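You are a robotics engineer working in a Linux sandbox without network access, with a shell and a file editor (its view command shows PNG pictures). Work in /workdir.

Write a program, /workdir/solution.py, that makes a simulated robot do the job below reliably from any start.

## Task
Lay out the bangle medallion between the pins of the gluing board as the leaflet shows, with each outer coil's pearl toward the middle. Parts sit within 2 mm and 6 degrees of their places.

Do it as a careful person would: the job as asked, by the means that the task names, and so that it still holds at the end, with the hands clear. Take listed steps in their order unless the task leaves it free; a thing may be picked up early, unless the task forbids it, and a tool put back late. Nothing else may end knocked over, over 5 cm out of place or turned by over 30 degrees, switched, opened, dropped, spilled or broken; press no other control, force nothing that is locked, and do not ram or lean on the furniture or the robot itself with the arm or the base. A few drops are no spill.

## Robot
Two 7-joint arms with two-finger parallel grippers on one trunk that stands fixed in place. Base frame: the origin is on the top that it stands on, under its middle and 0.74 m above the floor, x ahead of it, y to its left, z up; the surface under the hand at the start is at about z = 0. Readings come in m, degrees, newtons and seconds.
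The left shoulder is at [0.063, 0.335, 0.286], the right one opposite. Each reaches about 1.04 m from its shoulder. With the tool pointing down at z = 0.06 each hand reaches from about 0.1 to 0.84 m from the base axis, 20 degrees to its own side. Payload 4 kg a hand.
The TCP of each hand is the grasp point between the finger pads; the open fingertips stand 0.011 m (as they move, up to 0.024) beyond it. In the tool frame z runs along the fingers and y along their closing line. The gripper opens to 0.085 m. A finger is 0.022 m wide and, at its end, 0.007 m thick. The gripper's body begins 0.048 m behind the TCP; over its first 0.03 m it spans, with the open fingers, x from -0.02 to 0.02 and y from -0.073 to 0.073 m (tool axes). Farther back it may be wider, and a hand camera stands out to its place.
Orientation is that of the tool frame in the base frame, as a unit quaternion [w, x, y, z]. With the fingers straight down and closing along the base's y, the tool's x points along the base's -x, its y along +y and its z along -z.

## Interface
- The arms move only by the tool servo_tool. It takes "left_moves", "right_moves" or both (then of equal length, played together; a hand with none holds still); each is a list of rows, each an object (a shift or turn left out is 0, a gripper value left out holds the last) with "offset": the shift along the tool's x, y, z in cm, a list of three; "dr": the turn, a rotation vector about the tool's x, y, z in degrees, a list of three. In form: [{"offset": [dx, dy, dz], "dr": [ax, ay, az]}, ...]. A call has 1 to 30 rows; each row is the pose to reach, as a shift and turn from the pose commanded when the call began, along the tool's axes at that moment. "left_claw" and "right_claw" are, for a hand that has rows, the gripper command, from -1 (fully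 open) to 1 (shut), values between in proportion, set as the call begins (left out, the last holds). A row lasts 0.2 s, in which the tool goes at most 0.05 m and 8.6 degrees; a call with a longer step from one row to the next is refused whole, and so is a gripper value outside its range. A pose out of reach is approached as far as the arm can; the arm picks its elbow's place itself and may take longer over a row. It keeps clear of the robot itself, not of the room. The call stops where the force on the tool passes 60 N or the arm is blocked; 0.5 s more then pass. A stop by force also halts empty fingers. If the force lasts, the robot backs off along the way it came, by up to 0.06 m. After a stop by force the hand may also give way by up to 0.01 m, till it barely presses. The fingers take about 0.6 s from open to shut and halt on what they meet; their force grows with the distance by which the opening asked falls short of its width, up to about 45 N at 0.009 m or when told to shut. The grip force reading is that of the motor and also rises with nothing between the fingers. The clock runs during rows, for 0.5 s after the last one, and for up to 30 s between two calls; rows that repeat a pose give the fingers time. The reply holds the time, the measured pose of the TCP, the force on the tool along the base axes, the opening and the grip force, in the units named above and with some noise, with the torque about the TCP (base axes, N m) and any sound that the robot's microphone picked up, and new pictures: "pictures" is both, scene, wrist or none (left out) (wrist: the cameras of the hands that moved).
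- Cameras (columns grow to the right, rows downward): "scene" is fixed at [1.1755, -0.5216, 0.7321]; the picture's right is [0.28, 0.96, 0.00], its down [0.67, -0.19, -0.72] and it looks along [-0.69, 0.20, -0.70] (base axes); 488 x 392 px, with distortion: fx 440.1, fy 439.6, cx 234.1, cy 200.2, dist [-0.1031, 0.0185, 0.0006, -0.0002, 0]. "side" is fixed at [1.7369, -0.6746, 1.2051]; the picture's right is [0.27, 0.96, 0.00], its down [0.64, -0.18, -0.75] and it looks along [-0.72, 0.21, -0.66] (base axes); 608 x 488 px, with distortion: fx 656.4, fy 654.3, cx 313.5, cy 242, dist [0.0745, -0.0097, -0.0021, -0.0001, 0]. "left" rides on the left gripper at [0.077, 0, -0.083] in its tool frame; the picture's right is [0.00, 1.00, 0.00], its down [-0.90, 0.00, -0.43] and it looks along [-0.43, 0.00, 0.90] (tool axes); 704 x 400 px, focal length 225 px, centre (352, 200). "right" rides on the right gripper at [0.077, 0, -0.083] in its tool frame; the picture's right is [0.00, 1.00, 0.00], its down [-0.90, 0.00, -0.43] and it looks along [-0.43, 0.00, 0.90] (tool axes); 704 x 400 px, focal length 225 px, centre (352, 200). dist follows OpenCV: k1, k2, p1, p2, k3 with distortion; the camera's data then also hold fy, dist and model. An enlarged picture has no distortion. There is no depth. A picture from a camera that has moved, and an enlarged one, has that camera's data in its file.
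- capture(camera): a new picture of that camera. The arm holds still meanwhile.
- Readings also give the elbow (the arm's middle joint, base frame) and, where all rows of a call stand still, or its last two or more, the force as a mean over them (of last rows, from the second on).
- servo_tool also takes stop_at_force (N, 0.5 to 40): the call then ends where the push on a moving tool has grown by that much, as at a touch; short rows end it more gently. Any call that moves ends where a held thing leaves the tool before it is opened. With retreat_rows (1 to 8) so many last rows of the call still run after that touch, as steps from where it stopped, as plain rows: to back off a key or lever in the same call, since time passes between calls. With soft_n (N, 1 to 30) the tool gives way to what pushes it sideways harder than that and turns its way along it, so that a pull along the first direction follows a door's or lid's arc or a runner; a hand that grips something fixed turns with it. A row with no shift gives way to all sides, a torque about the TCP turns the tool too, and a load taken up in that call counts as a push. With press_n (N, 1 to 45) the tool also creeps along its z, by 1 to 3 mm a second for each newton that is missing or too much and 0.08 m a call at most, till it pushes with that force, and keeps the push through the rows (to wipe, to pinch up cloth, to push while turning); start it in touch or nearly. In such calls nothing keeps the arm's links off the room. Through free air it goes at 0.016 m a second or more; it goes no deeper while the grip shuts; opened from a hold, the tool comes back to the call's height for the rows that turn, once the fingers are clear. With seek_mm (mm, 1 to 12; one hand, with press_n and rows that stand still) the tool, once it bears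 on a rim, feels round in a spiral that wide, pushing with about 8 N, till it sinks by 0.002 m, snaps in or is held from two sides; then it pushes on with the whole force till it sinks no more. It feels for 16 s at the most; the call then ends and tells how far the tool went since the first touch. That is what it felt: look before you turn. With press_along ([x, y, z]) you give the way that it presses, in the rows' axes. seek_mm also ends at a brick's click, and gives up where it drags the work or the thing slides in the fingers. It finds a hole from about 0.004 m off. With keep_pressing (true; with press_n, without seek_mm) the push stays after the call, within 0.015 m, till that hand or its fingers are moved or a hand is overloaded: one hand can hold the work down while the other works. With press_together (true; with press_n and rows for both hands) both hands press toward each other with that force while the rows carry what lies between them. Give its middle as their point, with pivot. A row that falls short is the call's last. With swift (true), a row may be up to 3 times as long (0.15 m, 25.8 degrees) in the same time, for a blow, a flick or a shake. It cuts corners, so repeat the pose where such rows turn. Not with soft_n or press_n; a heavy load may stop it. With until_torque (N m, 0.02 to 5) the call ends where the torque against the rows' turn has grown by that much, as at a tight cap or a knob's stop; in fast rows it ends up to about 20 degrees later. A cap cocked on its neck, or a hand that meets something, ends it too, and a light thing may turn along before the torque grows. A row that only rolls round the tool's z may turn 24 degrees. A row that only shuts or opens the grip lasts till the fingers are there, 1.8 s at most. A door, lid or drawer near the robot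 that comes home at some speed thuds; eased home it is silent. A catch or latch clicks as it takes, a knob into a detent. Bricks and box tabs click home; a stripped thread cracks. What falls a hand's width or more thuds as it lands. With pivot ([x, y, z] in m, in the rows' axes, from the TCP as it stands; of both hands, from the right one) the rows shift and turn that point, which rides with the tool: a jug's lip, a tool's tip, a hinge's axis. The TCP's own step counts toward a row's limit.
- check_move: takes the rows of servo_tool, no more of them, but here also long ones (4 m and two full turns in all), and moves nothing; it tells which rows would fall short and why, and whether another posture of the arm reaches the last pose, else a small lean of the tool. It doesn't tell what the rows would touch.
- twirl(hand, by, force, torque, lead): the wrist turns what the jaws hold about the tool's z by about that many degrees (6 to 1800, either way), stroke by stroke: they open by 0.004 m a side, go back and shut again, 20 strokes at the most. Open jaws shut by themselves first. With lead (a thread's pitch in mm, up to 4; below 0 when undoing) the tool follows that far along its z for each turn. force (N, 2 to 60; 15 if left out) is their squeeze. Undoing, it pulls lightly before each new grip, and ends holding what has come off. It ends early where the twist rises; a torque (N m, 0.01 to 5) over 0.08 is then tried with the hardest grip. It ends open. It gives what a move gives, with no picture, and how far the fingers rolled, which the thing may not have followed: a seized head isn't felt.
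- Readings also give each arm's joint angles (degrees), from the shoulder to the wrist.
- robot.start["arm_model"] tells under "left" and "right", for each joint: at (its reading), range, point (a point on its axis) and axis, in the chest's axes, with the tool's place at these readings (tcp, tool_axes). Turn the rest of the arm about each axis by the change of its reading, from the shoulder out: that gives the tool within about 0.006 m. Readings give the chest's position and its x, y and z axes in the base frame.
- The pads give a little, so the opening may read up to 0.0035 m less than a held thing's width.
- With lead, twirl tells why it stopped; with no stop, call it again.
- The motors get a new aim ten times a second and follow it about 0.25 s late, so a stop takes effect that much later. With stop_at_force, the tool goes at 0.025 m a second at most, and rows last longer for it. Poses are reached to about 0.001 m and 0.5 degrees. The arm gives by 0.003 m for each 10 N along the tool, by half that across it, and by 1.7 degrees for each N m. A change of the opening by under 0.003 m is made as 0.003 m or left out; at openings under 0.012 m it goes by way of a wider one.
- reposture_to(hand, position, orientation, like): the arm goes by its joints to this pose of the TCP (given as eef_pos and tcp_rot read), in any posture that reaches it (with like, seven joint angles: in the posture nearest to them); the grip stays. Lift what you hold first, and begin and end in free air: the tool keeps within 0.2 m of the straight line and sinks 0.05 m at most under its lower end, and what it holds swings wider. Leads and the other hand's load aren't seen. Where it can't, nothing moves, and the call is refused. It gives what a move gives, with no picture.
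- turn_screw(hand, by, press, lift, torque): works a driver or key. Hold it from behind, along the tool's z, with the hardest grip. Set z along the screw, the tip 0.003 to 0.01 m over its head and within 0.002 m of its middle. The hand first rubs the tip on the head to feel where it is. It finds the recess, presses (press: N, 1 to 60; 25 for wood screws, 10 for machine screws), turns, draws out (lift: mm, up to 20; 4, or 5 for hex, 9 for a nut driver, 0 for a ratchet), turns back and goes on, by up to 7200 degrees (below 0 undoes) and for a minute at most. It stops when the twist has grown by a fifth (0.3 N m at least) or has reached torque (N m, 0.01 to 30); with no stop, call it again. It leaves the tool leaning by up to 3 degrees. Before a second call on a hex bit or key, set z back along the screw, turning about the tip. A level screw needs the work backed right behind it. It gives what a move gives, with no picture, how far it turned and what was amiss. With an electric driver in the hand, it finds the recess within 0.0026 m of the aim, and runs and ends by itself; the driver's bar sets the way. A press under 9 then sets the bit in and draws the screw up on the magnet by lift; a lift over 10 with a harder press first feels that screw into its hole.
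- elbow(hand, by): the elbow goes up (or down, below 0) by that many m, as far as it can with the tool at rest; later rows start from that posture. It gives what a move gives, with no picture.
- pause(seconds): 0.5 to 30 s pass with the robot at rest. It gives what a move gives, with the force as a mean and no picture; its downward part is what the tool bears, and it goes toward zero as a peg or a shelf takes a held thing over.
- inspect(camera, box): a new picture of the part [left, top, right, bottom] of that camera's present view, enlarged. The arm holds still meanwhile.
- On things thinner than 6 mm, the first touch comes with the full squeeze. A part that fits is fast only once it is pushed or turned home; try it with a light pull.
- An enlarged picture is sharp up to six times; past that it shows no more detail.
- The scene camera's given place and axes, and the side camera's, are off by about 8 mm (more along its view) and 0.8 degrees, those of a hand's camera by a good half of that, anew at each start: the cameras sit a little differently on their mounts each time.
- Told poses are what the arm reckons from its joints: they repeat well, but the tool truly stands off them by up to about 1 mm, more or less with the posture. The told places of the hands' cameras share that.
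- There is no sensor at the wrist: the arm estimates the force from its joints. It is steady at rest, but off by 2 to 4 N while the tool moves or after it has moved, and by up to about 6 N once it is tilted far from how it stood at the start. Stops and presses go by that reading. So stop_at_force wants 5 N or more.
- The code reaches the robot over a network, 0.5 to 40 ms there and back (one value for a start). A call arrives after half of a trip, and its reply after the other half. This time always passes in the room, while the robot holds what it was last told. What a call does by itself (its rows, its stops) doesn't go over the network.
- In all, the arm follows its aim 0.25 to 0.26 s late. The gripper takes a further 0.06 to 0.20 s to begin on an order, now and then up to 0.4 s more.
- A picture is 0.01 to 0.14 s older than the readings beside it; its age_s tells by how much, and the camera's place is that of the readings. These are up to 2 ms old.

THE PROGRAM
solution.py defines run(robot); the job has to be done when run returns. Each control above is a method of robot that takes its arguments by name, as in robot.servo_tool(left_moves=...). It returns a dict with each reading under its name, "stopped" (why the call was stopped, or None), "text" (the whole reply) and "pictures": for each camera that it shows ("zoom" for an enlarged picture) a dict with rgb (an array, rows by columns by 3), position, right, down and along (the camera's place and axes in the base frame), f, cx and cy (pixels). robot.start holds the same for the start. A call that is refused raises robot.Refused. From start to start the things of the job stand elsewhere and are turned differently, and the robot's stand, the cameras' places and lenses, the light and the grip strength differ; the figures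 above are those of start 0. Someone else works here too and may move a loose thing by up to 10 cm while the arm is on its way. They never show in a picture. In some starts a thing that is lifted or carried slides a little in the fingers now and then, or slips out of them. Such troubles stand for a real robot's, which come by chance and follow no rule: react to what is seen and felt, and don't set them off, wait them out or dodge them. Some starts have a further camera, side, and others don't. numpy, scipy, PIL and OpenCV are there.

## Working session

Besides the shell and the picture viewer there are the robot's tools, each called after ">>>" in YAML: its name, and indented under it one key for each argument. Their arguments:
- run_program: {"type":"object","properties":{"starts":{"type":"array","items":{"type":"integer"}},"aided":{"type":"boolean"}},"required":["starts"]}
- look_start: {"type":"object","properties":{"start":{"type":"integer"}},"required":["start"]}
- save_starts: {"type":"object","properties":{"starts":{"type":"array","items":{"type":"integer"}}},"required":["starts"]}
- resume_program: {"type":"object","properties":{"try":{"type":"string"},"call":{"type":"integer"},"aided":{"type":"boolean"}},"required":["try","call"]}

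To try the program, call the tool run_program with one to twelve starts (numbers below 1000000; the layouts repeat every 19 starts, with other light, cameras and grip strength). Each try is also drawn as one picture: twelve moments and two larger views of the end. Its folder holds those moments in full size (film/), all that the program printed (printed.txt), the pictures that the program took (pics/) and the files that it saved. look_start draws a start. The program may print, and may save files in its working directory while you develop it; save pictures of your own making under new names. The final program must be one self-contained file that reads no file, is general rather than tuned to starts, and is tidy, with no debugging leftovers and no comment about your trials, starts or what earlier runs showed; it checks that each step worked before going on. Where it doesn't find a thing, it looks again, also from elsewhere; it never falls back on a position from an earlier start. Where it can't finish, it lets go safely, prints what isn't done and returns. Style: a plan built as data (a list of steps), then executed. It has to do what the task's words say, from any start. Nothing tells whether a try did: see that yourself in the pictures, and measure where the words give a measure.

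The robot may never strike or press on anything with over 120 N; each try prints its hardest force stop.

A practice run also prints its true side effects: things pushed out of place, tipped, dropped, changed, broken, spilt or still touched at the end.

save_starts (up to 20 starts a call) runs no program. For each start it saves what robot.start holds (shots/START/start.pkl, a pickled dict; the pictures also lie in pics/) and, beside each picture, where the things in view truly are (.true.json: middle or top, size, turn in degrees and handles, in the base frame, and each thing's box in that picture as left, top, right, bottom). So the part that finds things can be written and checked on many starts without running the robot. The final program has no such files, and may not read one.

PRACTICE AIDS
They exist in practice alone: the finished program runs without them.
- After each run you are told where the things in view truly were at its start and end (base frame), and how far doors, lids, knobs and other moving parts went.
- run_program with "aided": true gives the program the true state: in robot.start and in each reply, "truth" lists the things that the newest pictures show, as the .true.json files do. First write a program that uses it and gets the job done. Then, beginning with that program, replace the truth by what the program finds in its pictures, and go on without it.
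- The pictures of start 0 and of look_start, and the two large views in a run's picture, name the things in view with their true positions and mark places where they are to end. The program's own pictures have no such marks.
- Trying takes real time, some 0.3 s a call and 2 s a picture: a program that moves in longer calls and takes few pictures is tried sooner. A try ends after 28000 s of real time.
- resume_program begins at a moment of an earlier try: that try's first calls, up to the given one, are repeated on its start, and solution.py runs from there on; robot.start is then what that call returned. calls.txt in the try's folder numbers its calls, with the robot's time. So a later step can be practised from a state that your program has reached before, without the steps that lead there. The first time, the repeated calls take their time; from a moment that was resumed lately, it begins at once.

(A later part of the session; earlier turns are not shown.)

```bash
cd /workdir; ls; wc -l src/*.py; cat src/80_job.py
```

```text
__pycache__
dev
pics
runs
shots
solution.py
src
start0
   19 src/00_head.py
   79 src/10_geometry.py
   85 src/20_view.py
   84 src/30_fit.py
   86 src/40_board.py
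  179 src/45_parts.py
  175 src/50_arm.py
  113 src/60_ground.py
   32 src/70_plan.py
  530 src/80_job.py
 1382 total
# ---------------------------------------------------------------- the work

class Job:
    def __init__(self, robot):
        self.robot = robot
        self.arm = self.board = self.leaflet = None
        self.views = []     # those of the last survey
        self.rests, self.stands, self.loose = [], [], []
        self.fallen = []    # where a part that has left the fingers may lie
        self.laid, self.doubtful = [], set()    # steps; the doubtful ones lie only near their seats
        self.held = None    # a Part whose frame is given in the tool's
        self.grips = []     # the tool poses at which the present step has taken hold so far
        self.awkward = []   # the places at which it has found parts that it can't get at

    # ------------------------------------------------------------ getting ready

    def prepare(self):
        """Find the board, give the work to the nearer arm, calibrate its camera and survey the table."""
        pictures = self.robot.start["pictures"].values()
        guesses = sorted((spot_board(View(picture), (400, 0), 900, 2.0) for picture in pictures), key=lambda g: -g[0])
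        arms = [Arm(self.robot, side) for side in ("left", "right")]
        for _, self.board in guesses:
            self.arm, idle = sorted(arms, key=lambda arm: length(arm.shoulder - origin(self.board)))
            try:
                idle.park()
                self.arm.lift(LOOK_HEIGHT)
                self.arm.move(tool_pose([*origin(self.board)[:2], LOOK_HEIGHT], self.outward() + 90))
                self.arm.home = self.arm.reply
                self.seek_board()
                self.calibrate()
                return self.survey()
            except Setback as setback:
                print(f"Getting ready: {setback}.")
        raise Setback("the work can't be made out")

    def outward(self):
        return bearing(origin(self.board) - self.arm.shoulder)

    def seek_board(self):
        """Find the board roughly. With parts on it its two ends look alike, and then the lesser turn counts."""
        for twist in (90, 270):
            self.travel(self.arm.viewpoint(origin(self.board), 330, self.outward() + twist, ahead=12), opening=WIDEST)
            score, board = spot_board(self.arm.look(), origin(self.board), 300, 1.0)
            if score > (0.3 if self.laid else 0.55):
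                reverse = self.laid and abs(yaw_of(inverse(self.board) @ board)) > 90
                self.board = board @ about(Z, 180 if reverse else 0)
                return
        raise Setback("the gluing board isn't in sight")

    def look_over_board(self):
        """Measure the board's place from above, seeking it first if it has been moved."""
        for _ in range(2):
            found = refit_board(self.look_down_at(self.board, 125), self.board, self.taken())
            if found.share > 0.5:
                self.board = level(origin(found.frame), yaw_of(found.frame))
                return
            self.seek_board()
        raise Setback("the board's marks can't be made out")

    def calibrate(self):
        """Look at the board from all round to learn how the camera sits on the hand."""
        arm, sightings = self.arm, []
        for twist, tilt in ((90, 0), (135, -25), (180, 0), (225, 20), (270, 0)):
            arm.move(arm.viewpoint(origin(self.board), 200, self.outward() + twist, tilt, 10))
            view = arm.look(origin(self.board), 85)
            found = refit_board(view, self.board)
            if found.count > 120:
                sightings.append((view.told, inverse(view.camera) @ found.frame))
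                arm.mount, self.board = solve_mount(sightings)
                colour = np.nanmedian(view.colours(apply(found.frame, lattice(*[np.arange(-20, 21, 4)] * 2, [0]))[None])[0], 0)
                arm.cast = arm.cast + colour - colour.mean() - CREAM
        if len(sightings) < 4:
            raise Setback("the board's marks can't be made out")

    def survey(self):
        """Map the leaflet, the holders and the loose parts from above the board."""
        arm, middle, views, points = self.arm, origin(self.board) * [1, 1, 0], [], []
        arm.move(raised(arm.tool, 30), pace=15, opening=WIDEST)
        for twist, shifts in ((270, (-1, 1)), (90, (1, -1))):
            heading, pair = self.outward() + twist, []
            for shift in shifts:
                aside = shift * toward(self.outward())
                self.travel(arm.viewpoint(middle + 50 * aside, 400, heading))
                pair.append(arm.look())
                views.append(arm.look(middle + 200 * aside + 130 * toward(heading), 210))
            points.append(stereo_points(*pair))
        if self.leaflet is None:
            points = np.vstack(points)
            self.leaflet = find_leaflet(points[length(points[:, :2] - middle[:2]) < WORK_HALF + 100])
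        self.views, self.loose = views, [part for part in self.loose if part.traced]
        for kind in dict.fromkeys(step.kind for step in PLAN):
            missing = (sum(step.kind is kind and step not in self.laid for step in PLAN)
                       - sum(part.kind is kind for part in self.loose))
            for frame, view in islice(self.sightings(kind), max(missing, 0)):
                self.note(Part(kind, frame), view)

    def sightings(self, kind):
        """The frames at which the last survey may show a part not yet known, likeliest first, each with its view."""
        screen, given = self.relief(0), []
        finds = [(score + 0.15 * (height == BOARD_HEIGHT) + 0.1 * (height == STAND_HEIGHT), frame, view)
                 for view in self.views for height in kind.levels
                 for score, frame in spot(view, kind, level([*origin(self.board)[:2], height]), WORK_HALF, 1.25)]
        for _, frame, view in sorted(finds, key=lambda find: -find[0]):
            sight = np.linspace(origin(frame) + 25 * Z, origin(view.camera), 40)
            if (self.may_lie(frame) and self.is_new(kind, frame) and screen.gap(np.eye(4), sight) > 0
                    and all(apart(frame, other) > 14 for other in given)):
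                given.append(frame)
                yield frame, view

    def taken(self):
        """Where the parts lie, in the board's frame."""
        return [step.seat for step in self.laid] + [inverse(self.board) @ part.frame for part in self.loose]

    def may_lie(self, frame):
        """Whether a frame has the board's height just where it is over the board."""
        local = origin(inverse(self.board) @ frame)
        return (np.abs(local[:2]) < BOARD_HALF).all() == (origin(frame)[2] > BOARD_HEIGHT - 1)

    def is_new(self, kind, frame):
        """Whether a part there would be none of those known, nor a piece of one."""
        alike = {COIL: (COIL, CENTRE), PEARL: (PEARL, COIL)}.get(kind, (kind,))
        loose = [part.frame for part in self.loose if part.kind in alike]
        laid = [self.board @ step.seat for step in self.laid if step.kind in alike]
        return (all(apart(frame, other) > 0.7 * kind.radius + 12 for other in loose)
                and all(apart(frame, other) > 12 or origin(frame - other)[2] > 0.65 * kind.body[0][1] for other in laid))

    def note(self, part, view):
        """Enter a loose part, and the holder that it lies on."""
        self.loose.append(part)
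        if part.kind is PEARL:
            self.stands = [other for other in self.stands if apart(other, part.frame) > 16]
            if abs(origin(part.frame)[2] - STAND_HEIGHT) < 2:
                self.stands.append(level([*origin(part.frame)[:2], 0]))
        rest = find_rest(view, part.frame) if part.kind is BANGLE else None
        if rest is not None:
            self.rests = [other for other in self.rests if apart(other, rest) > 40] + [rest]

    def relief(self, margin, without=None):
        relief = Relief(origin(self.board), margin)
        relief.add_block(self.board, BOARD_HALF, 0)
        relief.add_post(pose(self.arm.shoulder), 55, 0)
        for x, y, radius, height in PINS:
            relief.add_post(self.board @ pose((x, y, 0)), radius, height)
        for stand in self.stands:
            relief.add_post(stand, 14, STAND_HEIGHT)
        for rest in self.rests:
            relief.add_block(rest, (60, 25), 7)
            for side in (-1, 1):
                relief.add_block(rest @ pose(17 * side * Y), (60, 3), REST_HEIGHT)
        for part in self.loose + [Part(step.kind, self.board @ step.seat) for step in self.laid]:
            for radius, height in part.kind.body if part is not without else ():
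                relief.add_post(part.frame, radius, height)
        if self.leaflet is not None:
            relief.add_leaflet(*self.leaflet)
        return relief

    # ------------------------------------------------------------ moving about

    def travel(self, goal, **options):
        """Move through free air, by way of another pose if something stands in the straight way."""
        self.arm.straighten()
        arm, start, relief = self.arm, self.arm.tool, self.relief(2)
        widths = (arm.opening, options.get("opening", arm.opening))
        skin = hand_skin(min(widths), max(widths))
        if self.held:
            skin = np.vstack([skin, apply(self.held.frame, circle(self.held.kind.radius, 16).points)])
        room = min(6, relief.gap(start, skin) - 1, relief.gap(goal, skin) - 1)

        def clear(first, second):
            poses = arm.path(first, second, 10)
            return arm.spans(poses[:-1]).all() and relief.gap(poses, skin).min() > room

        pace = 25 if self.held else 40
        if not clear(start, goal):
            straight = arm.path(start, goal, 10)
            shifts = pose(lattice(*[np.arange(-150, 151, 50)] * 2, (0, 25, 70, 150)))
            stops = np.concatenate([shifts @ end for end in (start, straight[len(straight) // 2], goal)])
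            detours = length(origin(stops - start)) + length(origin(stops - goal)) + origin(stops)[:, 2]
            usable = arm.spans(stops) & (relief.gap(stops, skin) > room)
            stop = next((stop for stop in stops[usable][np.argsort(detours[usable])]
                         if clear(start, stop) and clear(stop, goal)), None)
            if stop is None:
                raise Setback("there is no clear way")
            arm.move(stop, pace)
        arm.move(goal, pace, **options)

    def look_down_at(self, frame, radius):
        """A close picture from as nearly above as the arm and the room allow."""
        arm = self.arm
        heading, tilt, distance = lattice(np.arange(0, 360, 10), np.arange(-50, 21, 10), (165, 200, 250, 320)).T
        tools = arm.viewpoint(origin(frame), distance, heading, tilt, np.clip(-tilt, 3, 30))
        cost = arm.strain(tools) + distance / 25 + np.abs(arm.twist_of(tools) - arm.twist_of(arm.tool)) / 60
        cost[self.relief(4).gap(tools, hand_skin(30, WIDEST)) < 15] = np.inf
        if np.isinf(cost.min()):
            raise Setback("there is no place to look from")
        self.travel(tools[cost.argmin()], opening=WIDEST)
        return arm.look(origin(frame), radius)

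    def hover(self, tool):
        """The pose straight above at which the hand and its load pass over the work."""
        lowest = apply(tool, hand_skin(0, 0))[:, 2].min()
        if self.held:
            lowest = min(lowest, origin(tool @ self.held.frame)[2])
        return raised(tool, max(CARRY_HEIGHT - lowest, 12))

    # ------------------------------------------------------------ choosing poses

    def releases(self, step, held, reliefs):
        """The tool poses that leave a part held like this on its seat, and their costs."""
        seats = self.board @ step.seat @ about(Z, np.arange(0, 360, 360 if step.keyed else 7.5))
        tools = seats @ inverse(held)
        skin = hand_skin(step.kind.width, step.kind.width + RELEASE_ROOM)
        drop, wary_drop = (np.maximum(1.0 - relief.gap(tools, skin), 0.4) for relief in reliefs)
        tools = raised(tools, drop)
        cost = self.arm.strain(tools) + (drop + 0.2 * wary_drop) * (2 if step.keyed else 0.2)
        return tools, np.where(drop < LONGEST_DROP, cost, np.inf)

    def grips_on(self, part):
        """The tool poses that could take the part, were it alone, and their costs."""
        arm, kind = self.arm, part.kind
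        heading, tilt, aside, depth = lattice(
            np.arange(0, 360, 5), np.arange(-55, 46, 5), (-1, -0.8, 0, 0.8, 1), (0.75, 1, 1.4, 1.8)).T
        cost = 3 * aside ** 2 + 8 * np.abs(depth - 1) + np.maximum(tilt, 0) / 3
        aside, depth = aside * (PAD_HALF - 0.8 * kind.bite), depth * kind.bite
        contact = np.column_stack([aside, 0 * tilt, fingertip(kind.width) - depth])
        tools = tool_pose(origin(part.frame @ pose(kind.waist * Z)), heading, tilt) @ pose(-contact)
        cost += arm.strain(tools) + np.abs(arm.twist_of(tools) - arm.twist_of(arm.tool)) / 120
        cost += 60 * np.abs(tools[:, :3, 1] @ part.frame[:3, 2])
        for earlier in self.grips:
            cost += 8 * (apart(tools, earlier) < 30) * (np.abs(wrapped(heading - heading_of(earlier))) < 20)
        corners = apply(inverse(part.frame) @ tools, lattice([-PAD_HALF, PAD_HALF], [0], [fingertip(kind.width)]))
        usable = np.isfinite(cost + arm.strain(raised(tools, 40))) & (corners[..., 2].min(1) >= kind.lowest)
        return tools[usable], cost[usable]

    def choose_grip(self, step, part):
        """The tool pose and the opening that take the part best, given what stands about it and where it has to go."""
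        tools, plain_cost = self.grips_on(part)
        close, near, wide = (self.relief(margin, part) for margin in MARGINS)
        least, best, width = np.inf, None, part.kind.width
        for room, surcharge in APPROACHES:
            cost, skin = plain_cost + surcharge, hand_skin(width, width + room)
            for batch in np.array_split(np.argsort(cost), len(cost) // 100 + 1):
                if not len(batch) or cost[batch[0]] >= least:
                    break
                lack = np.maximum(0.5 - close.gap(tools[batch], skin), 0)
                cost[batch] += np.where(lack > part.kind.graze, np.inf, 10 * lack)
                for relief, penalty in ((near, 5), (wide, 3)):
                    cost[batch] += np.where(relief.gap(tools[batch], skin) < 0.5, penalty, 0)
                for index in batch[cost[batch] < least]:
                    held = inverse(tools[index]) @ part.frame
                    total = cost[index] + self.releases(step, held, (close, near))[1].min()
                    if total < least:
                        least, best = total, (tools[index], width + room)
        if best is None:
            self.awkward.append(part.frame)
            raise Setback("the fingers can't get at it")
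        return best

    def choose_release(self, step):
        tools, cost = self.releases(step, self.held.frame, [self.relief(margin) for margin in MARGINS[:2]])
        cost = cost + np.abs(self.arm.twist_of(tools) - self.arm.twist_of(self.arm.tool)) / 60
        if np.isinf(cost.min()):
            raise Setback("it can't be set down as it is held")
        return tools[cost.argmin()]

    # ------------------------------------------------------------ one step

    def make_out(self, view, kind, near, doubt):
        """A loose part of this kind near a frame, at whatever height and lean it lies; or None."""
        guesses = [level([*origin(near)[:2], height]) for height in kind.levels]
        guesses = [near] + [guess for guess in guesses if self.may_lie(guess)]
        if kind is COIL:
            guesses += list(guesses[-1] @ TUMBLES)
        fits, new = [], []
        for found in filter(None, (locate(view, kind, guess, doubt) for guess in guesses)):
            fits.append(found)
            new.append(self.is_new(kind, found.frame))
            if new[-1] and found.share > 0.93:
                break
        best = [found for found, is_new in zip(fits, new) if is_new and all(
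            other.count <= found.count or apart(other.frame, found.frame) > 12 for other in fits)]
        return Part(kind, max(best, key=lambda found: found.count).frame, traced=True) if best else None

    def leads(self, step):
        """Places to seek the step's part: where it fell or was last seen, then those that a new survey shows."""
        def preference(part):
            return (sum(apart(part.frame, place) < 10 for place in self.awkward), not part.traced,
                    apart(part.frame, self.board @ step.seat))

        def known():
            for part in sorted((part for part in self.loose if part.kind is step.kind), key=preference):
                self.loose.remove(part)
                yield part.frame

        fallen, self.fallen = self.fallen, []
        yield from fallen or islice(known(), 1)
        self.survey()
        yield from known()
        yield from (frame for frame, _ in islice(self.sightings(step.kind), 8))

    def find(self, step):
        """A loose part for the step, seen from close by."""
        for lead in self.leads(step):
            view = self.look_down_at(lead, step.kind.radius + 22)
            part = view and self.make_out(view, step.kind, lead, 14)
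            if part:
                self.note(part, view)
                return part
        raise Setback(f"no loose {step.kind.name} is in sight")

    def behold(self, kind, frame):
        """The part at about that frame, seen from where the hand is; or None."""
        return locate(self.arm.look(origin(frame @ pose(kind.waist * Z)), kind.radius + 8), kind, frame)

    def pick(self, step, part):
        arm, kind = self.arm, part.kind
        for _ in range(3):
            (grip, opening), planned = self.choose_grip(step, part), part.frame
            try:
                self.travel(self.hover(grip), opening=opening)
            except Setback:
                self.grips.append(grip)
                raise
            found = self.behold(kind, planned)
            if not found:
                raise Setback("it is no longer where it was")
            part.frame = grounded(kind, steadied(found.frame, planned))
            if length(origin(part.frame - planned)) < 2.5 and length(turn_of(inverse(planned) @ part.frame)) < 5:
                break
        self.grips.append(pose(origin(part.frame - planned)) @ grip)
        if not arm.lower(self.grips[-1]):
            raise Setback("the fingers met something")
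        arm.grasp(kind.width, kind.force)
        if not arm.holds:
            arm.set_opening(opening)
            raise Setback("the fingers closed on nothing")
        self.held = Part(kind, inverse(arm.tool) @ part.frame)
        self.loose.remove(part)
        arm.move(self.hover(arm.aim), pace=10)

    def check_hold(self):
        """See how the part sits in the fingers now."""
        frame = self.arm.tool @ self.held.frame
        found = self.behold(self.held.kind, frame) if self.arm.holds else None
        if not found:
            raise Setback("it isn't to be seen in the fingers")
        self.held.frame = inverse(self.arm.tool) @ steadied(found.frame, frame)

    def check_board(self, step):
        """Measure the board's place about a seat anew, in this posture of the arm."""
        view = self.arm.look(apply(self.board, [0.7 * origin(step.seat)])[0], 85)
        curves = board_curves(view, self.board, self.taken())
        found = fit([view], curves, self.board, (1.5, 0.7, 0.15, 0.7), (2.5, 1.5, 1, 0.7))
        if found.share < 0.3:
            raise Setback("the board isn't where it was")
        self.board = level(origin(found.frame), yaw_of(found.frame))

    def place(self, step):
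        arm = self.arm
        self.travel(self.hover(self.choose_release(step)))
        self.check_board(step)
        for _ in range(5):
            self.check_hold()
            goal = self.choose_release(step)
            height, turn = origin(arm.tool - goal)[2], length(turn_of(inverse(goal) @ arm.tool))
            if height < 1.5 and apart(arm.tool, goal) < 1.5 and turn < 2 and arm.settle(goal):
                break
            if height < 7:
                arm.move(raised(arm.aim, 10 - height), pace=10)
            arm.move(raised(goal, 10), pace=10)
            arm.settle(raised(goal, 10))
            if not arm.lower(goal):
                arm.move(raised(arm.tool, 8), pace=10)
        else:
            raise Setback("it doesn't go down between the pins")
        return self.let_go(self.board @ step.seat)

    def let_go(self, landing):
        """Open the fingers and lift them; gives the part, which counts as loose at its landing place."""
        part = Part(self.held.kind, landing, traced=True)
        self.arm.set_opening(part.kind.width + RELEASE_ROOM)
        self.held = None
        self.loose.append(part)
        self.arm.move(self.hover(self.arm.aim), pace=8)
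        return part

    def free_bangle(self, step, part):
        """Push a bangle that leans on a pin or a coil toward its low side, from within, so that it falls into place."""
        arm, lying = self.arm, inverse(self.board) @ part.frame
        self.travel(tool_pose(origin(self.board) + 65 * Z, self.outward() + 180), opening=CENTRE.width + 4.5)
        self.check_board(step)
        seat, frame = self.board @ step.seat, self.board @ lying
        downhill = bearing(origin(seat - frame) + 25 * frame[:3, 2])
        slack = np.sqrt(BANGLE_BORE ** 2 - (arm.opening / 2 + 7) ** 2) - PAD_HALF
        low_side = origin(lying)[2] - BANGLE_BORE * np.sin(np.radians(lean_of(lying)))
        height = origin(self.board)[2] + max(low_side - 1, DISC + 1) + fingertip(arm.opening)
        middles = tool_pose([*origin(seat)[:2], height], downhill + np.array([0, 180]))
        inside, pushed = (pose((slack + beyond) * toward(downhill)) @ middles[arm.strain(middles).argmin()]
                          for beyond in (-3 - apart(frame, seat), 1.8))
        self.travel(self.hover(inside))
        if arm.lower(inside):
            arm.follow(arm.path(arm.aim, pushed, 2), stop_at_force=8)
            arm.move(inside, pace=3)
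        arm.move(self.hover(arm.aim), pace=8)

    def attempt(self, step, limits):
        """One try at a step; gives the part and whether it is then seen on its seat."""
        part = self.find(step)
        close = apart(part.frame, self.board @ step.seat) < 9
        if close:
            self.check_board(step)
            if seated(step, self.board, part.frame, *limits):
                return part, True
        if close and step.kind is BANGLE:
            self.free_bangle(step, part)
        else:
            self.pick(step, part)
            part = self.place(step)
        self.check_board(step)
        found = self.behold(step.kind, self.board @ step.seat)
        return part, bool(found) and seated(step, self.board, found.frame, *limits)

    def recover(self):
        """Get the hand up and empty after a setback."""
        arm, held = self.arm, self.held
        trail = arm.trail[::-2]
        arm.follow(arm.path(arm.aim, raised(arm.aim, 4), 4))
        if held and not arm.holds:
            self.held = None
            for tool in trail:
                below = level(origin(tool @ held.frame) * [1, 1, 0])
                if all(apart(below, other) > 10 for other in self.fallen):
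                    self.fallen.append(raised(below, 0 if self.may_lie(below) else BOARD_HEIGHT))
        arm.straighten()
        arm.move(self.hover(arm.aim), pace=10)
        if self.held:
            self.travel(self.hover(self.grips[-1]))
            arm.lower(raised(self.grips[-1], 0.5))
            self.let_go(arm.tool @ held.frame)

    def work(self, step, strict):
        """Carry out a step, with the closer limits for so many tries; after a setback, take stock and start afresh."""
        self.grips, self.awkward, setbacks, shaken = [], [], 0, False
        for attempt in range(ATTEMPTS):
            try:
                if shaken:
                    self.recover()
                    self.look_over_board()
                if shaken and setbacks > 1:
                    self.survey()
                shaken = False
                part, done = self.attempt(step, (step.play, 3.5) if attempt < strict else TOLERANCE)
                if done:
                    return self.enter(step, part)
                print(f"{step.name}: it doesn't lie on its seat yet.")
            except (Setback, self.robot.Refused) as setback:
                print(f"{step.name}: {setback}.")
                setbacks, shaken = setbacks + 1, True
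        self.recover()
        part = self.find(step)
        if not seated(step, self.board, part.frame, 4.5, 12):
            raise Setback(f"the {step.name} can't be laid")
        self.enter(step, part)
        self.doubtful.add(step)

    def enter(self, step, part):
        self.loose.remove(part)
        self.laid.append(step)
        self.doubtful.discard(step)

    def review(self):
        """Look over the finished work; what isn't seen on its seat counts as loose again."""
        self.look_over_board()
        for step in PLAN:
            if not step.covered and step not in self.doubtful:
                found = self.behold(step.kind, self.board @ step.seat)
                if not (found and seated(step, self.board, found.frame, *TOLERANCE)):
                    self.laid.remove(step)
                    self.loose.append(Part(step.kind, self.board @ step.seat, traced=True))

    def retire(self):
        """Let go of what is held and take the hand clear of the work."""
        try:
            self.recover()
            self.travel(tool_pose([*origin(self.board)[:2], 200], self.outward() + 180), opening=WIDEST)
        except (Setback, self.robot.Refused) as setback:
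            print(f"The hand can't be taken clear: {setback}.")


def steadied(frame, earlier):
    """A part's new frame, its turn averaged with the earlier one where the change is within what pictures can tell."""
    turn = yaw_of(inverse(earlier) @ frame)
    return frame @ about(Z, -turn / 2) if abs(turn) < 4.5 else frame


def grounded(kind, frame):
    """A part's frame, brought halfway to the height that it must have if it lies flat at one of its levels."""
    misses = origin(frame)[2] - np.array(kind.levels)
    miss = misses[np.abs(misses).argmin()]
    return raised(frame, -0.5 * miss) if abs(miss) < 2 and lean_of(frame) < 3 else frame


def seated(step, board, frame, play, turn):
    """Whether a part lies on its seat, within that play and that turn. Heights are told less surely."""
    miss = inverse(board @ step.seat) @ frame
    x, y, z = origin(miss)
    return (length([x, y, max(abs(z) - 0.7, 0)]) < play
            and max(lean_of(miss), abs(yaw_of(miss)) * step.keyed) < turn)


def run(robot):
    job = Job(robot)
    try:
        job.prepare()
        for step in PLAN:
            job.work(step, strict=3)
        for _ in range(2):
            job.review()
            faults = [step for step in PLAN if step not in job.laid]
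            for step in faults:
                job.work(step, strict=0)
            if not faults:
                break
    except (Setback, robot.Refused) as setback:
        print(f"Stopping: {setback}.")
    job.retire()
    left = [step.name for step in PLAN if step not in job.laid or step in job.doubtful]
    print(f"Not done, or not seen to be: {', '.join(left)}." if left else "The medallion is laid out.")
```

```bash
cd /workdir; cat src/00_head.py src/10_geometry.py src/20_view.py src/30_fit.py src/40_board.py
```

```text
"""Lay out the bangle medallion between the pins of the gluing board.

Lengths are in mm and angles in degrees. Poses are 4 x 4 matrices in the base frame.
One arm does the job, guided by the camera on its hand: it finds the board, calibrates
the camera on it, surveys the table and then works through PLAN, part by part.
"""
from dataclasses import dataclass
from itertools import islice

import cv2
import numpy as np
from scipy import ndimage, optimize
from scipy.spatial.transform import Rotation


class Setback(Exception):
    """An attempt went wrong in a way that another attempt may put right."""


# ---------------------------------------------------------------- geometry

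X, Y, Z = np.eye(3)
inverse = np.linalg.inv


def pose(position=(0, 0, 0), turn=(0, 0, 0)):
    """Poses from positions and rotation vectors; leading axes broadcast."""
    position, turn = np.broadcast_arrays(np.asarray(position, float), np.asarray(turn, float))
    result = np.zeros(position.shape[:-1] + (4, 4))
    rotation = Rotation.from_rotvec(np.radians(turn).reshape(-1, 3)).as_matrix()
    result[..., :3, :3] = rotation.reshape(position.shape + (3,))
    result[..., :3, 3] = position
    result[..., 3, 3] = 1
    return result


def about(axis, angle):
    return pose(turn=np.multiply.outer(angle, axis))


def level(position, yaw=0.0):
    return pose(position, np.multiply.outer(yaw, Z))


def raised(frame, height):
    return pose(np.multiply.outer(height, Z)) @ frame


def origin(frame):
    return frame[..., :3, 3]


def turn_of(frame):
    return Rotation.from_matrix(frame[..., :3, :3]).as_rotvec(degrees=True)


def yaw_of(frame):
    return bearing(frame[..., :2, 0])


def lean_of(frame):
    return np.degrees(np.arccos(np.clip(np.abs(frame[..., 2, 2]), 0, 1)))


def apply(frame, points):
    return np.asarray(points, float) @ np.swapaxes(frame[..., :3, :3], -1, -2) + frame[..., None, :3, 3]


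def bearing(vector):
    return np.degrees(np.arctan2(vector[..., 1], vector[..., 0]))


def toward(angle):
    angle = np.radians(angle)
    return np.stack([np.cos(angle), np.sin(angle), 0 * angle], -1)


def wrapped(angle):
    return (angle + 180) % 360 - 180


def length(vector):
    return np.linalg.norm(vector, axis=-1)


def unit(vector):
    return vector / length(vector)[..., None]


def apart(first, second):
    """Level distance between two poses."""
    return length(origin(first)[..., :2] - origin(second)[..., :2])


def lattice(*axes):
    return np.stack(np.meshgrid(*axes, indexing="ij"), -1).reshape(-1, len(axes)).astype(float)


# ---------------------------------------------------------------- pictures

# A tone is a weighted sum of the logarithms of red, green and blue.
BRIGHT = (1 / 3, 1 / 3, 1 / 3)
WARM = (1, 0, -1)
PINK = (1, -2, 1)
GREEN = (-1, 1, 0)
RED = (1, -1, 0)
BROWN = (2 / 3, -1 / 3, -4 / 3)


class View:
    """A picture with its camera: mount is its true pose in its told one, cast its colour cast."""

    def __init__(self, picture, mount=np.eye(4), cast=0.0):
        self.rgb = np.ascontiguousarray(picture["rgb"], np.uint8)
        axes = np.array([picture["right"], picture["down"], picture["along"]], float).T
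        self.told = pose(1000 * np.array(picture["position"]), Rotation.from_matrix(axes).as_rotvec(degrees=True))
        self.mount = mount
        self.focal = np.array([picture["f"], picture.get("fy", picture["f"])])
        self.middle = np.array([picture["cx"], picture["cy"]])
        self.distortion = picture.get("dist", (0, 0))[:2]
        self.logs = cv2.GaussianBlur(np.log(self.rgb + np.float32(10)), (0, 0), 0.7) - np.float32(cast)

    @property
    def camera(self):
        return self.told @ self.mount

    def pixels(self, points):
        seen = apply(inverse(self.camera), points)
        flat = seen[..., :2] / np.maximum(seen[..., 2:], 1e-3)
        square = np.minimum((flat ** 2).sum(-1, keepdims=True), 1.5)
        flat = flat * (1 + self.distortion[0] * square + self.distortion[1] * square ** 2)
        return np.clip(flat * self.focal + self.middle, -1e4, 1e4)

    def rays(self, pixels):
        return unit(np.column_stack([(pixels - self.middle) / self.focal, np.ones(len(pixels))]) @ self.camera[:3, :3].T)

    def grain(self, point):
        """What one pixel measures at that point."""
        return max((point - origin(self.camera)) @ self.camera[:3, 2], 20.0) / self.focal[0]

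    def colours(self, points, blur=0.0):
        """Log colours at an array of points of shape (rows, columns, 3); NaN outside the picture."""
        logs = cv2.GaussianBlur(self.logs, (0, 0), blur) if blur > 0.7 else self.logs
        where = self.pixels(points).astype(np.float32)
        return cv2.remap(logs, where, None, cv2.INTER_LINEAR, borderValue=(np.nan,) * 3)


class Chart:
    """A view redrawn as a square map of the xy plane of a frame."""

    def __init__(self, view, frame, half, step):
        self.frame, self.step, self.count = frame, step, int(half / step)
        ticks = np.arange(-self.count, self.count + 1) * step
        self.points = apply(frame, lattice(ticks, ticks, [0])).reshape(len(ticks), len(ticks), 3)
        logs = view.colours(self.points, 0.4 * step / view.grain(origin(frame)))
        self.seen = np.isfinite(logs).all(-1)
        fill = np.median(logs[self.seen], 0) if self.seen.any() else 0
        self.logs = np.where(self.seen[..., None], logs, fill).astype(np.float32)

    def tone(self, weights):
        return self.logs @ np.float32(weights)

    def band(self, image, inner, outer):
        """The mean of the image over a ring about each cell."""
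        reach = int(outer / self.step) + 1
        radius = np.hypot(*np.ogrid[-reach:reach + 1, -reach:reach + 1]) * self.step
        kernel = np.clip(np.minimum(radius - inner if inner else np.inf, outer - radius) / self.step + 0.5, 0, 1)
        return cv2.filter2D(np.float32(image), -1, np.float32(kernel / kernel.sum()))

    def peaks(self, score, spacing, least):
        """The cells of the local maxima of a score, best first."""
        top = ndimage.maximum_filter(score, 2 * int(spacing / self.step) + 1)
        cells = np.argwhere((score == top) & (score > least) & self.seen)
        return cells[np.argsort(-score[tuple(cells.T)])]

    def read(self, image, cells):
        cells = np.clip(np.rint(cells).astype(int), 0, 2 * self.count)
        return image[cells[..., 0], cells[..., 1]]

    def frame_at(self, cell, yaw=0.0):
        return self.frame @ level(np.append((np.asarray(cell) - self.count) * self.step, 0), yaw)


# ---------------------------------------------------------------- fitting outlines to pictures

@dataclass
class Curve:
    """A dark line (side 0), or a border whose tone is higher inside (1) or outside (-1); with no tone, any border."""
    points: np.ndarray
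    tangents: np.ndarray
    tone: tuple = BRIGHT
    contrast: float = 0.08
    side: int = 0
    swell: float = 0.0          # the border of a tube or ball lies this far out from the points
    ground: tuple = (-9, 9)     # the warmth allowed on both sides of it
    blur: float = 0.0           # for a border with broad, even ground on both sides


@dataclass
class Fit:
    frame: np.ndarray
    share: float                # of the curves' points in view, those that the pictures bear out
    count: int


def circle(radius, count, centre=(0, 0, 0), **traits):
    angles = np.arange(count) * 360 / count
    return Curve(centre + radius * toward(angles), toward(angles + 90), **traits)


def trace(view, curve, frame, reach):
    """Seek a curve within reach of where the frame puts it.

    Gives a row for each point found: the point, the normal of the plane of sight in which it
    was found and that plane's distance from the base origin; also how many points were in view.
    """
    eye = origin(view.camera)
    points, tangents = apply(frame, curve.points), curve.tangents @ frame[:3, :3].T
    outward = unit(np.cross(tangents, eye - points))
    step = max(view.grain(origin(frame)) / 2, 0.05)
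    flank = max(int(round(max(1.5 * curve.blur, 0.3 if curve.side else 0.55) / step)), 3 if curve.side else 5)
    span = int(reach / step) + 2
    offsets = np.arange(-span - flank, span + flank + 1) * step + curve.swell
    colours = view.colours(points[:, None] + offsets[:, None] * outward[:, None])
    if curve.blur:
        colours = ndimage.gaussian_filter1d(colours, curve.blur / step, axis=1, mode="nearest")
    inner, middle, outer = colours[:, :-2 * flank], colours[:, flank:-flank], colours[:, 2 * flank:]
    if curve.tone is None:
        strength = shape = length(inner - outer)
    elif curve.side:
        strength = shape = curve.side * (inner - outer) @ curve.tone
    else:
        strength = np.minimum((inner - middle) @ curve.tone, (outer - middle) @ curve.tone)
        shape = ((inner + outer) / 2 - middle) @ curve.tone
    allowed = (colours @ WARM > curve.ground[0]) & (colours @ WARM < curve.ground[1])
    strength = np.where(allowed[:, :-2 * flank] & allowed[:, 2 * flank:], strength, 0)
    nearness = 1 - 0.4 * np.abs(np.arange(-span, span + 1)) / span
    best = np.clip(np.argmax(np.nan_to_num(strength) * nearness, 1), 1, 2 * span - 1)
    rows = np.arange(len(points))
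    before, at, after = (shape[rows, best + k] for k in (-1, 0, 1))
    nudge = np.clip(0.5 * (before - after) / np.minimum(before - 2 * at + after, -1e-6), -2, 2)
    found = (strength[rows, best] > curve.contrast) & np.isfinite(nudge)
    spots = points + (offsets[best + flank] + step * nudge)[:, None] * outward
    normals = unit(np.cross(tangents, eye - spots))
    table = np.column_stack([curve.points, normals, normals @ eye - curve.swell])
    return table[found], int(np.isfinite(middle[:, span, 0]).sum())


def fit(views, curves, guess, slack, reaches):
    """Refine a pose on the views. slack tells how far the guess may be off: level, up, lean, yaw."""
    stiffness = np.diag(np.array(slack, float)[[0, 0, 1, 2, 2, 3]] ** -2)
    frame = guess
    for reach in reaches:
        traces = [trace(view, curve, frame, reach) for view in views for curve in curves]
        local, normals, distances = np.split(np.vstack([table for table, _ in traces]), [3, 6], 1)
        for _ in range(6):
            points = apply(frame, local)
            misses = (normals * points).sum(1) - distances[:, 0]
            slopes = np.hstack([normals, np.radians(np.cross(points - origin(frame), normals))])
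            weighted = slopes.T * 6 / (1 + (4 * misses / reach) ** 2)
            drift = np.append(origin(frame) - origin(guess), turn_of(frame @ inverse(guess)))
            change = -np.linalg.solve(weighted @ slopes + stiffness, weighted @ misses + stiffness @ drift)
            frame = pose(origin(frame) + change[:3], change[3:]) @ pose(-origin(frame)) @ frame
    count = int((np.abs(misses) < 0.45 * reaches[-1]).sum())
    return Fit(frame, count / max(sum(seen for _, seen in traces), 1), count)


# ---------------------------------------------------------------- the board

# The board's frame lies in the middle of its top, with x toward the post.
BOARD_HEIGHT = 18.0
BOARD_HALF = np.array([130.0, 80.0])
CREAM = np.array([0.12, 0.05, -0.17])    # its log colour, less the brightness
SLOT_ANGLES = np.arange(8) * 45.0
SLOTS = 49.1 * toward(SLOT_ANGLES)
POST = np.array([88.93, 0, 0])
NEST = np.array([-85.6, 0, 0])
THICK_PINS = 38.5 * toward(SLOT_ANGLES + 22.5)
THIN_PINS = np.vstack([63.95 * toward(SLOT_ANGLES + 9.75), 63.95 * toward(SLOT_ANGLES - 9.75),
                       NEST + 21.45 * toward(np.array([70, 110, 180, 250, 290.0]))])
# Rows of x, y, radius and height.
PINS = np.array([(*pin[:2], *size) for pins, size in (
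    (THICK_PINS, (4.2, 10.5)), (THICK_PINS, (3.2, 13)), (THIN_PINS, (1.6, 5.5)), ([POST], (16, 5.5))) for pin in pins])
PRINTED_CIRCLES = [(np.zeros(3), 33.4), (POST, 23.9), (NEST, 19.9), *((slot, 14.9) for slot in SLOTS)]


def board_curves(view, board, taken):
    """The printed circles and the post's foot but for the seats taken, and the edges seen against the table."""
    def free(centre):
        return all(apart(pose(centre), seat) > 5 for seat in taken)

    curves = [circle(radius, int(2.2 * radius), centre, contrast=0.06, ground=(0.12, 0.58))
              for centre, radius in PRINTED_CIRCLES if free(centre)]
    eye = origin(inverse(board) @ view.camera)
    if free(POST):
        facing = bearing(eye - POST) + np.linspace(-80, 80, 24)
        curves.append(Curve(POST + 16 * toward(facing), toward(facing + 90), BROWN, 0.2, 1, blur=0.4))
    for quarter in range(4):
        outward, along = toward(90.0 * quarter), toward(90.0 * quarter + 90)
        distance, half = np.roll(BOARD_HALF, quarter)
        if eye @ outward < distance - 5:
            points = distance * outward + np.outer(np.arange(8 - half, half - 7, 4), along)
            curves.append(Curve(points, np.tile(along, (len(points), 1)), WARM, 0.08, 1, -0.35, (-0.3, 0.58), 0.8))
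    return curves


def likeness(samples, pattern):
    samples = samples - samples.mean(-1, keepdims=True)
    return samples @ unit(pattern - pattern.mean()) / (length(samples) + 1e-3)


def spot_board(view, around, half, step):
    """How well the best place for the board matches the view (1 at best), and that rough pose."""
    chart = Chart(view, level([*around[:2], BOARD_HEIGHT]), half, step)
    spots = lattice(np.arange(-146, 147, 4), np.arange(-94, 95, 4), [0])
    inside = (np.abs(spots[:, :2]) < BOARD_HALF).all(1)
    brown = (length(spots - POST) < 16) | (length(spots[:, None] - THICK_PINS).min(1) < 4.5)
    warm, bright, dusky = chart.tone(WARM), chart.tone(BRIGHT), chart.tone(BROWN)
    yaws = np.arange(0, 360, step)
    offsets = apply(about(Z, yaws), spots - POST)[..., :2] / step
    best = (0.0, chart.frame)
    for cell in chart.peaks(chart.band(dusky, 0, 13) - chart.band(dusky, 21, 30), 15, 0.2)[:20]:
        scores = (likeness(chart.read(warm, cell + offsets), inside + 1.5 * brown)
                  - likeness(chart.read(bright, cell + offsets[:, inside]), 1.0 * brown[inside])) / 2
        if scores.max() > best[0]:
            best = (scores.max(), chart.frame_at(cell, yaws[scores.argmax()]) @ pose(-POST))
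    return best


def refit_board(view, guess, taken=()):
    """The board's pose in a view, from a guess that may be off by a finger's width."""
    curves, shifts = board_curves(view, guess, taken), lattice([-8, 0, 8], [-8, 0, 8], [0])
    return max((fit([view], curves, start, (10, 8, 1.5, 5), (5, 3, 2, 1.2, 0.8)) for start in guess @ pose(shifts)),
               key=lambda found: found.count)


def solve_mount(sightings):
    """The camera's mount and the board's pose that best agree with pairs of (told camera, board in camera)."""
    marks = lattice([-60, 60], [-40, 40], [0])
    first = sightings[0][0] @ sightings[0][1]

    def unpack(values):
        return pose(values[:3], values[3:6]), level(values[6:9], values[9])

    def misses(values):
        mount, board = unpack(values)
        seen = [apply(told @ mount @ board_seen, marks) - apply(board, marks) for told, board_seen in sightings]
        return np.concatenate([np.ravel(seen), values[:3] / 8, values[3:6], [values[8] - BOARD_HEIGHT]])

    answer = optimize.least_squares(misses, [0] * 6 + [*origin(first), yaw_of(first)], loss="soft_l1")
    return unpack(answer.x)
```

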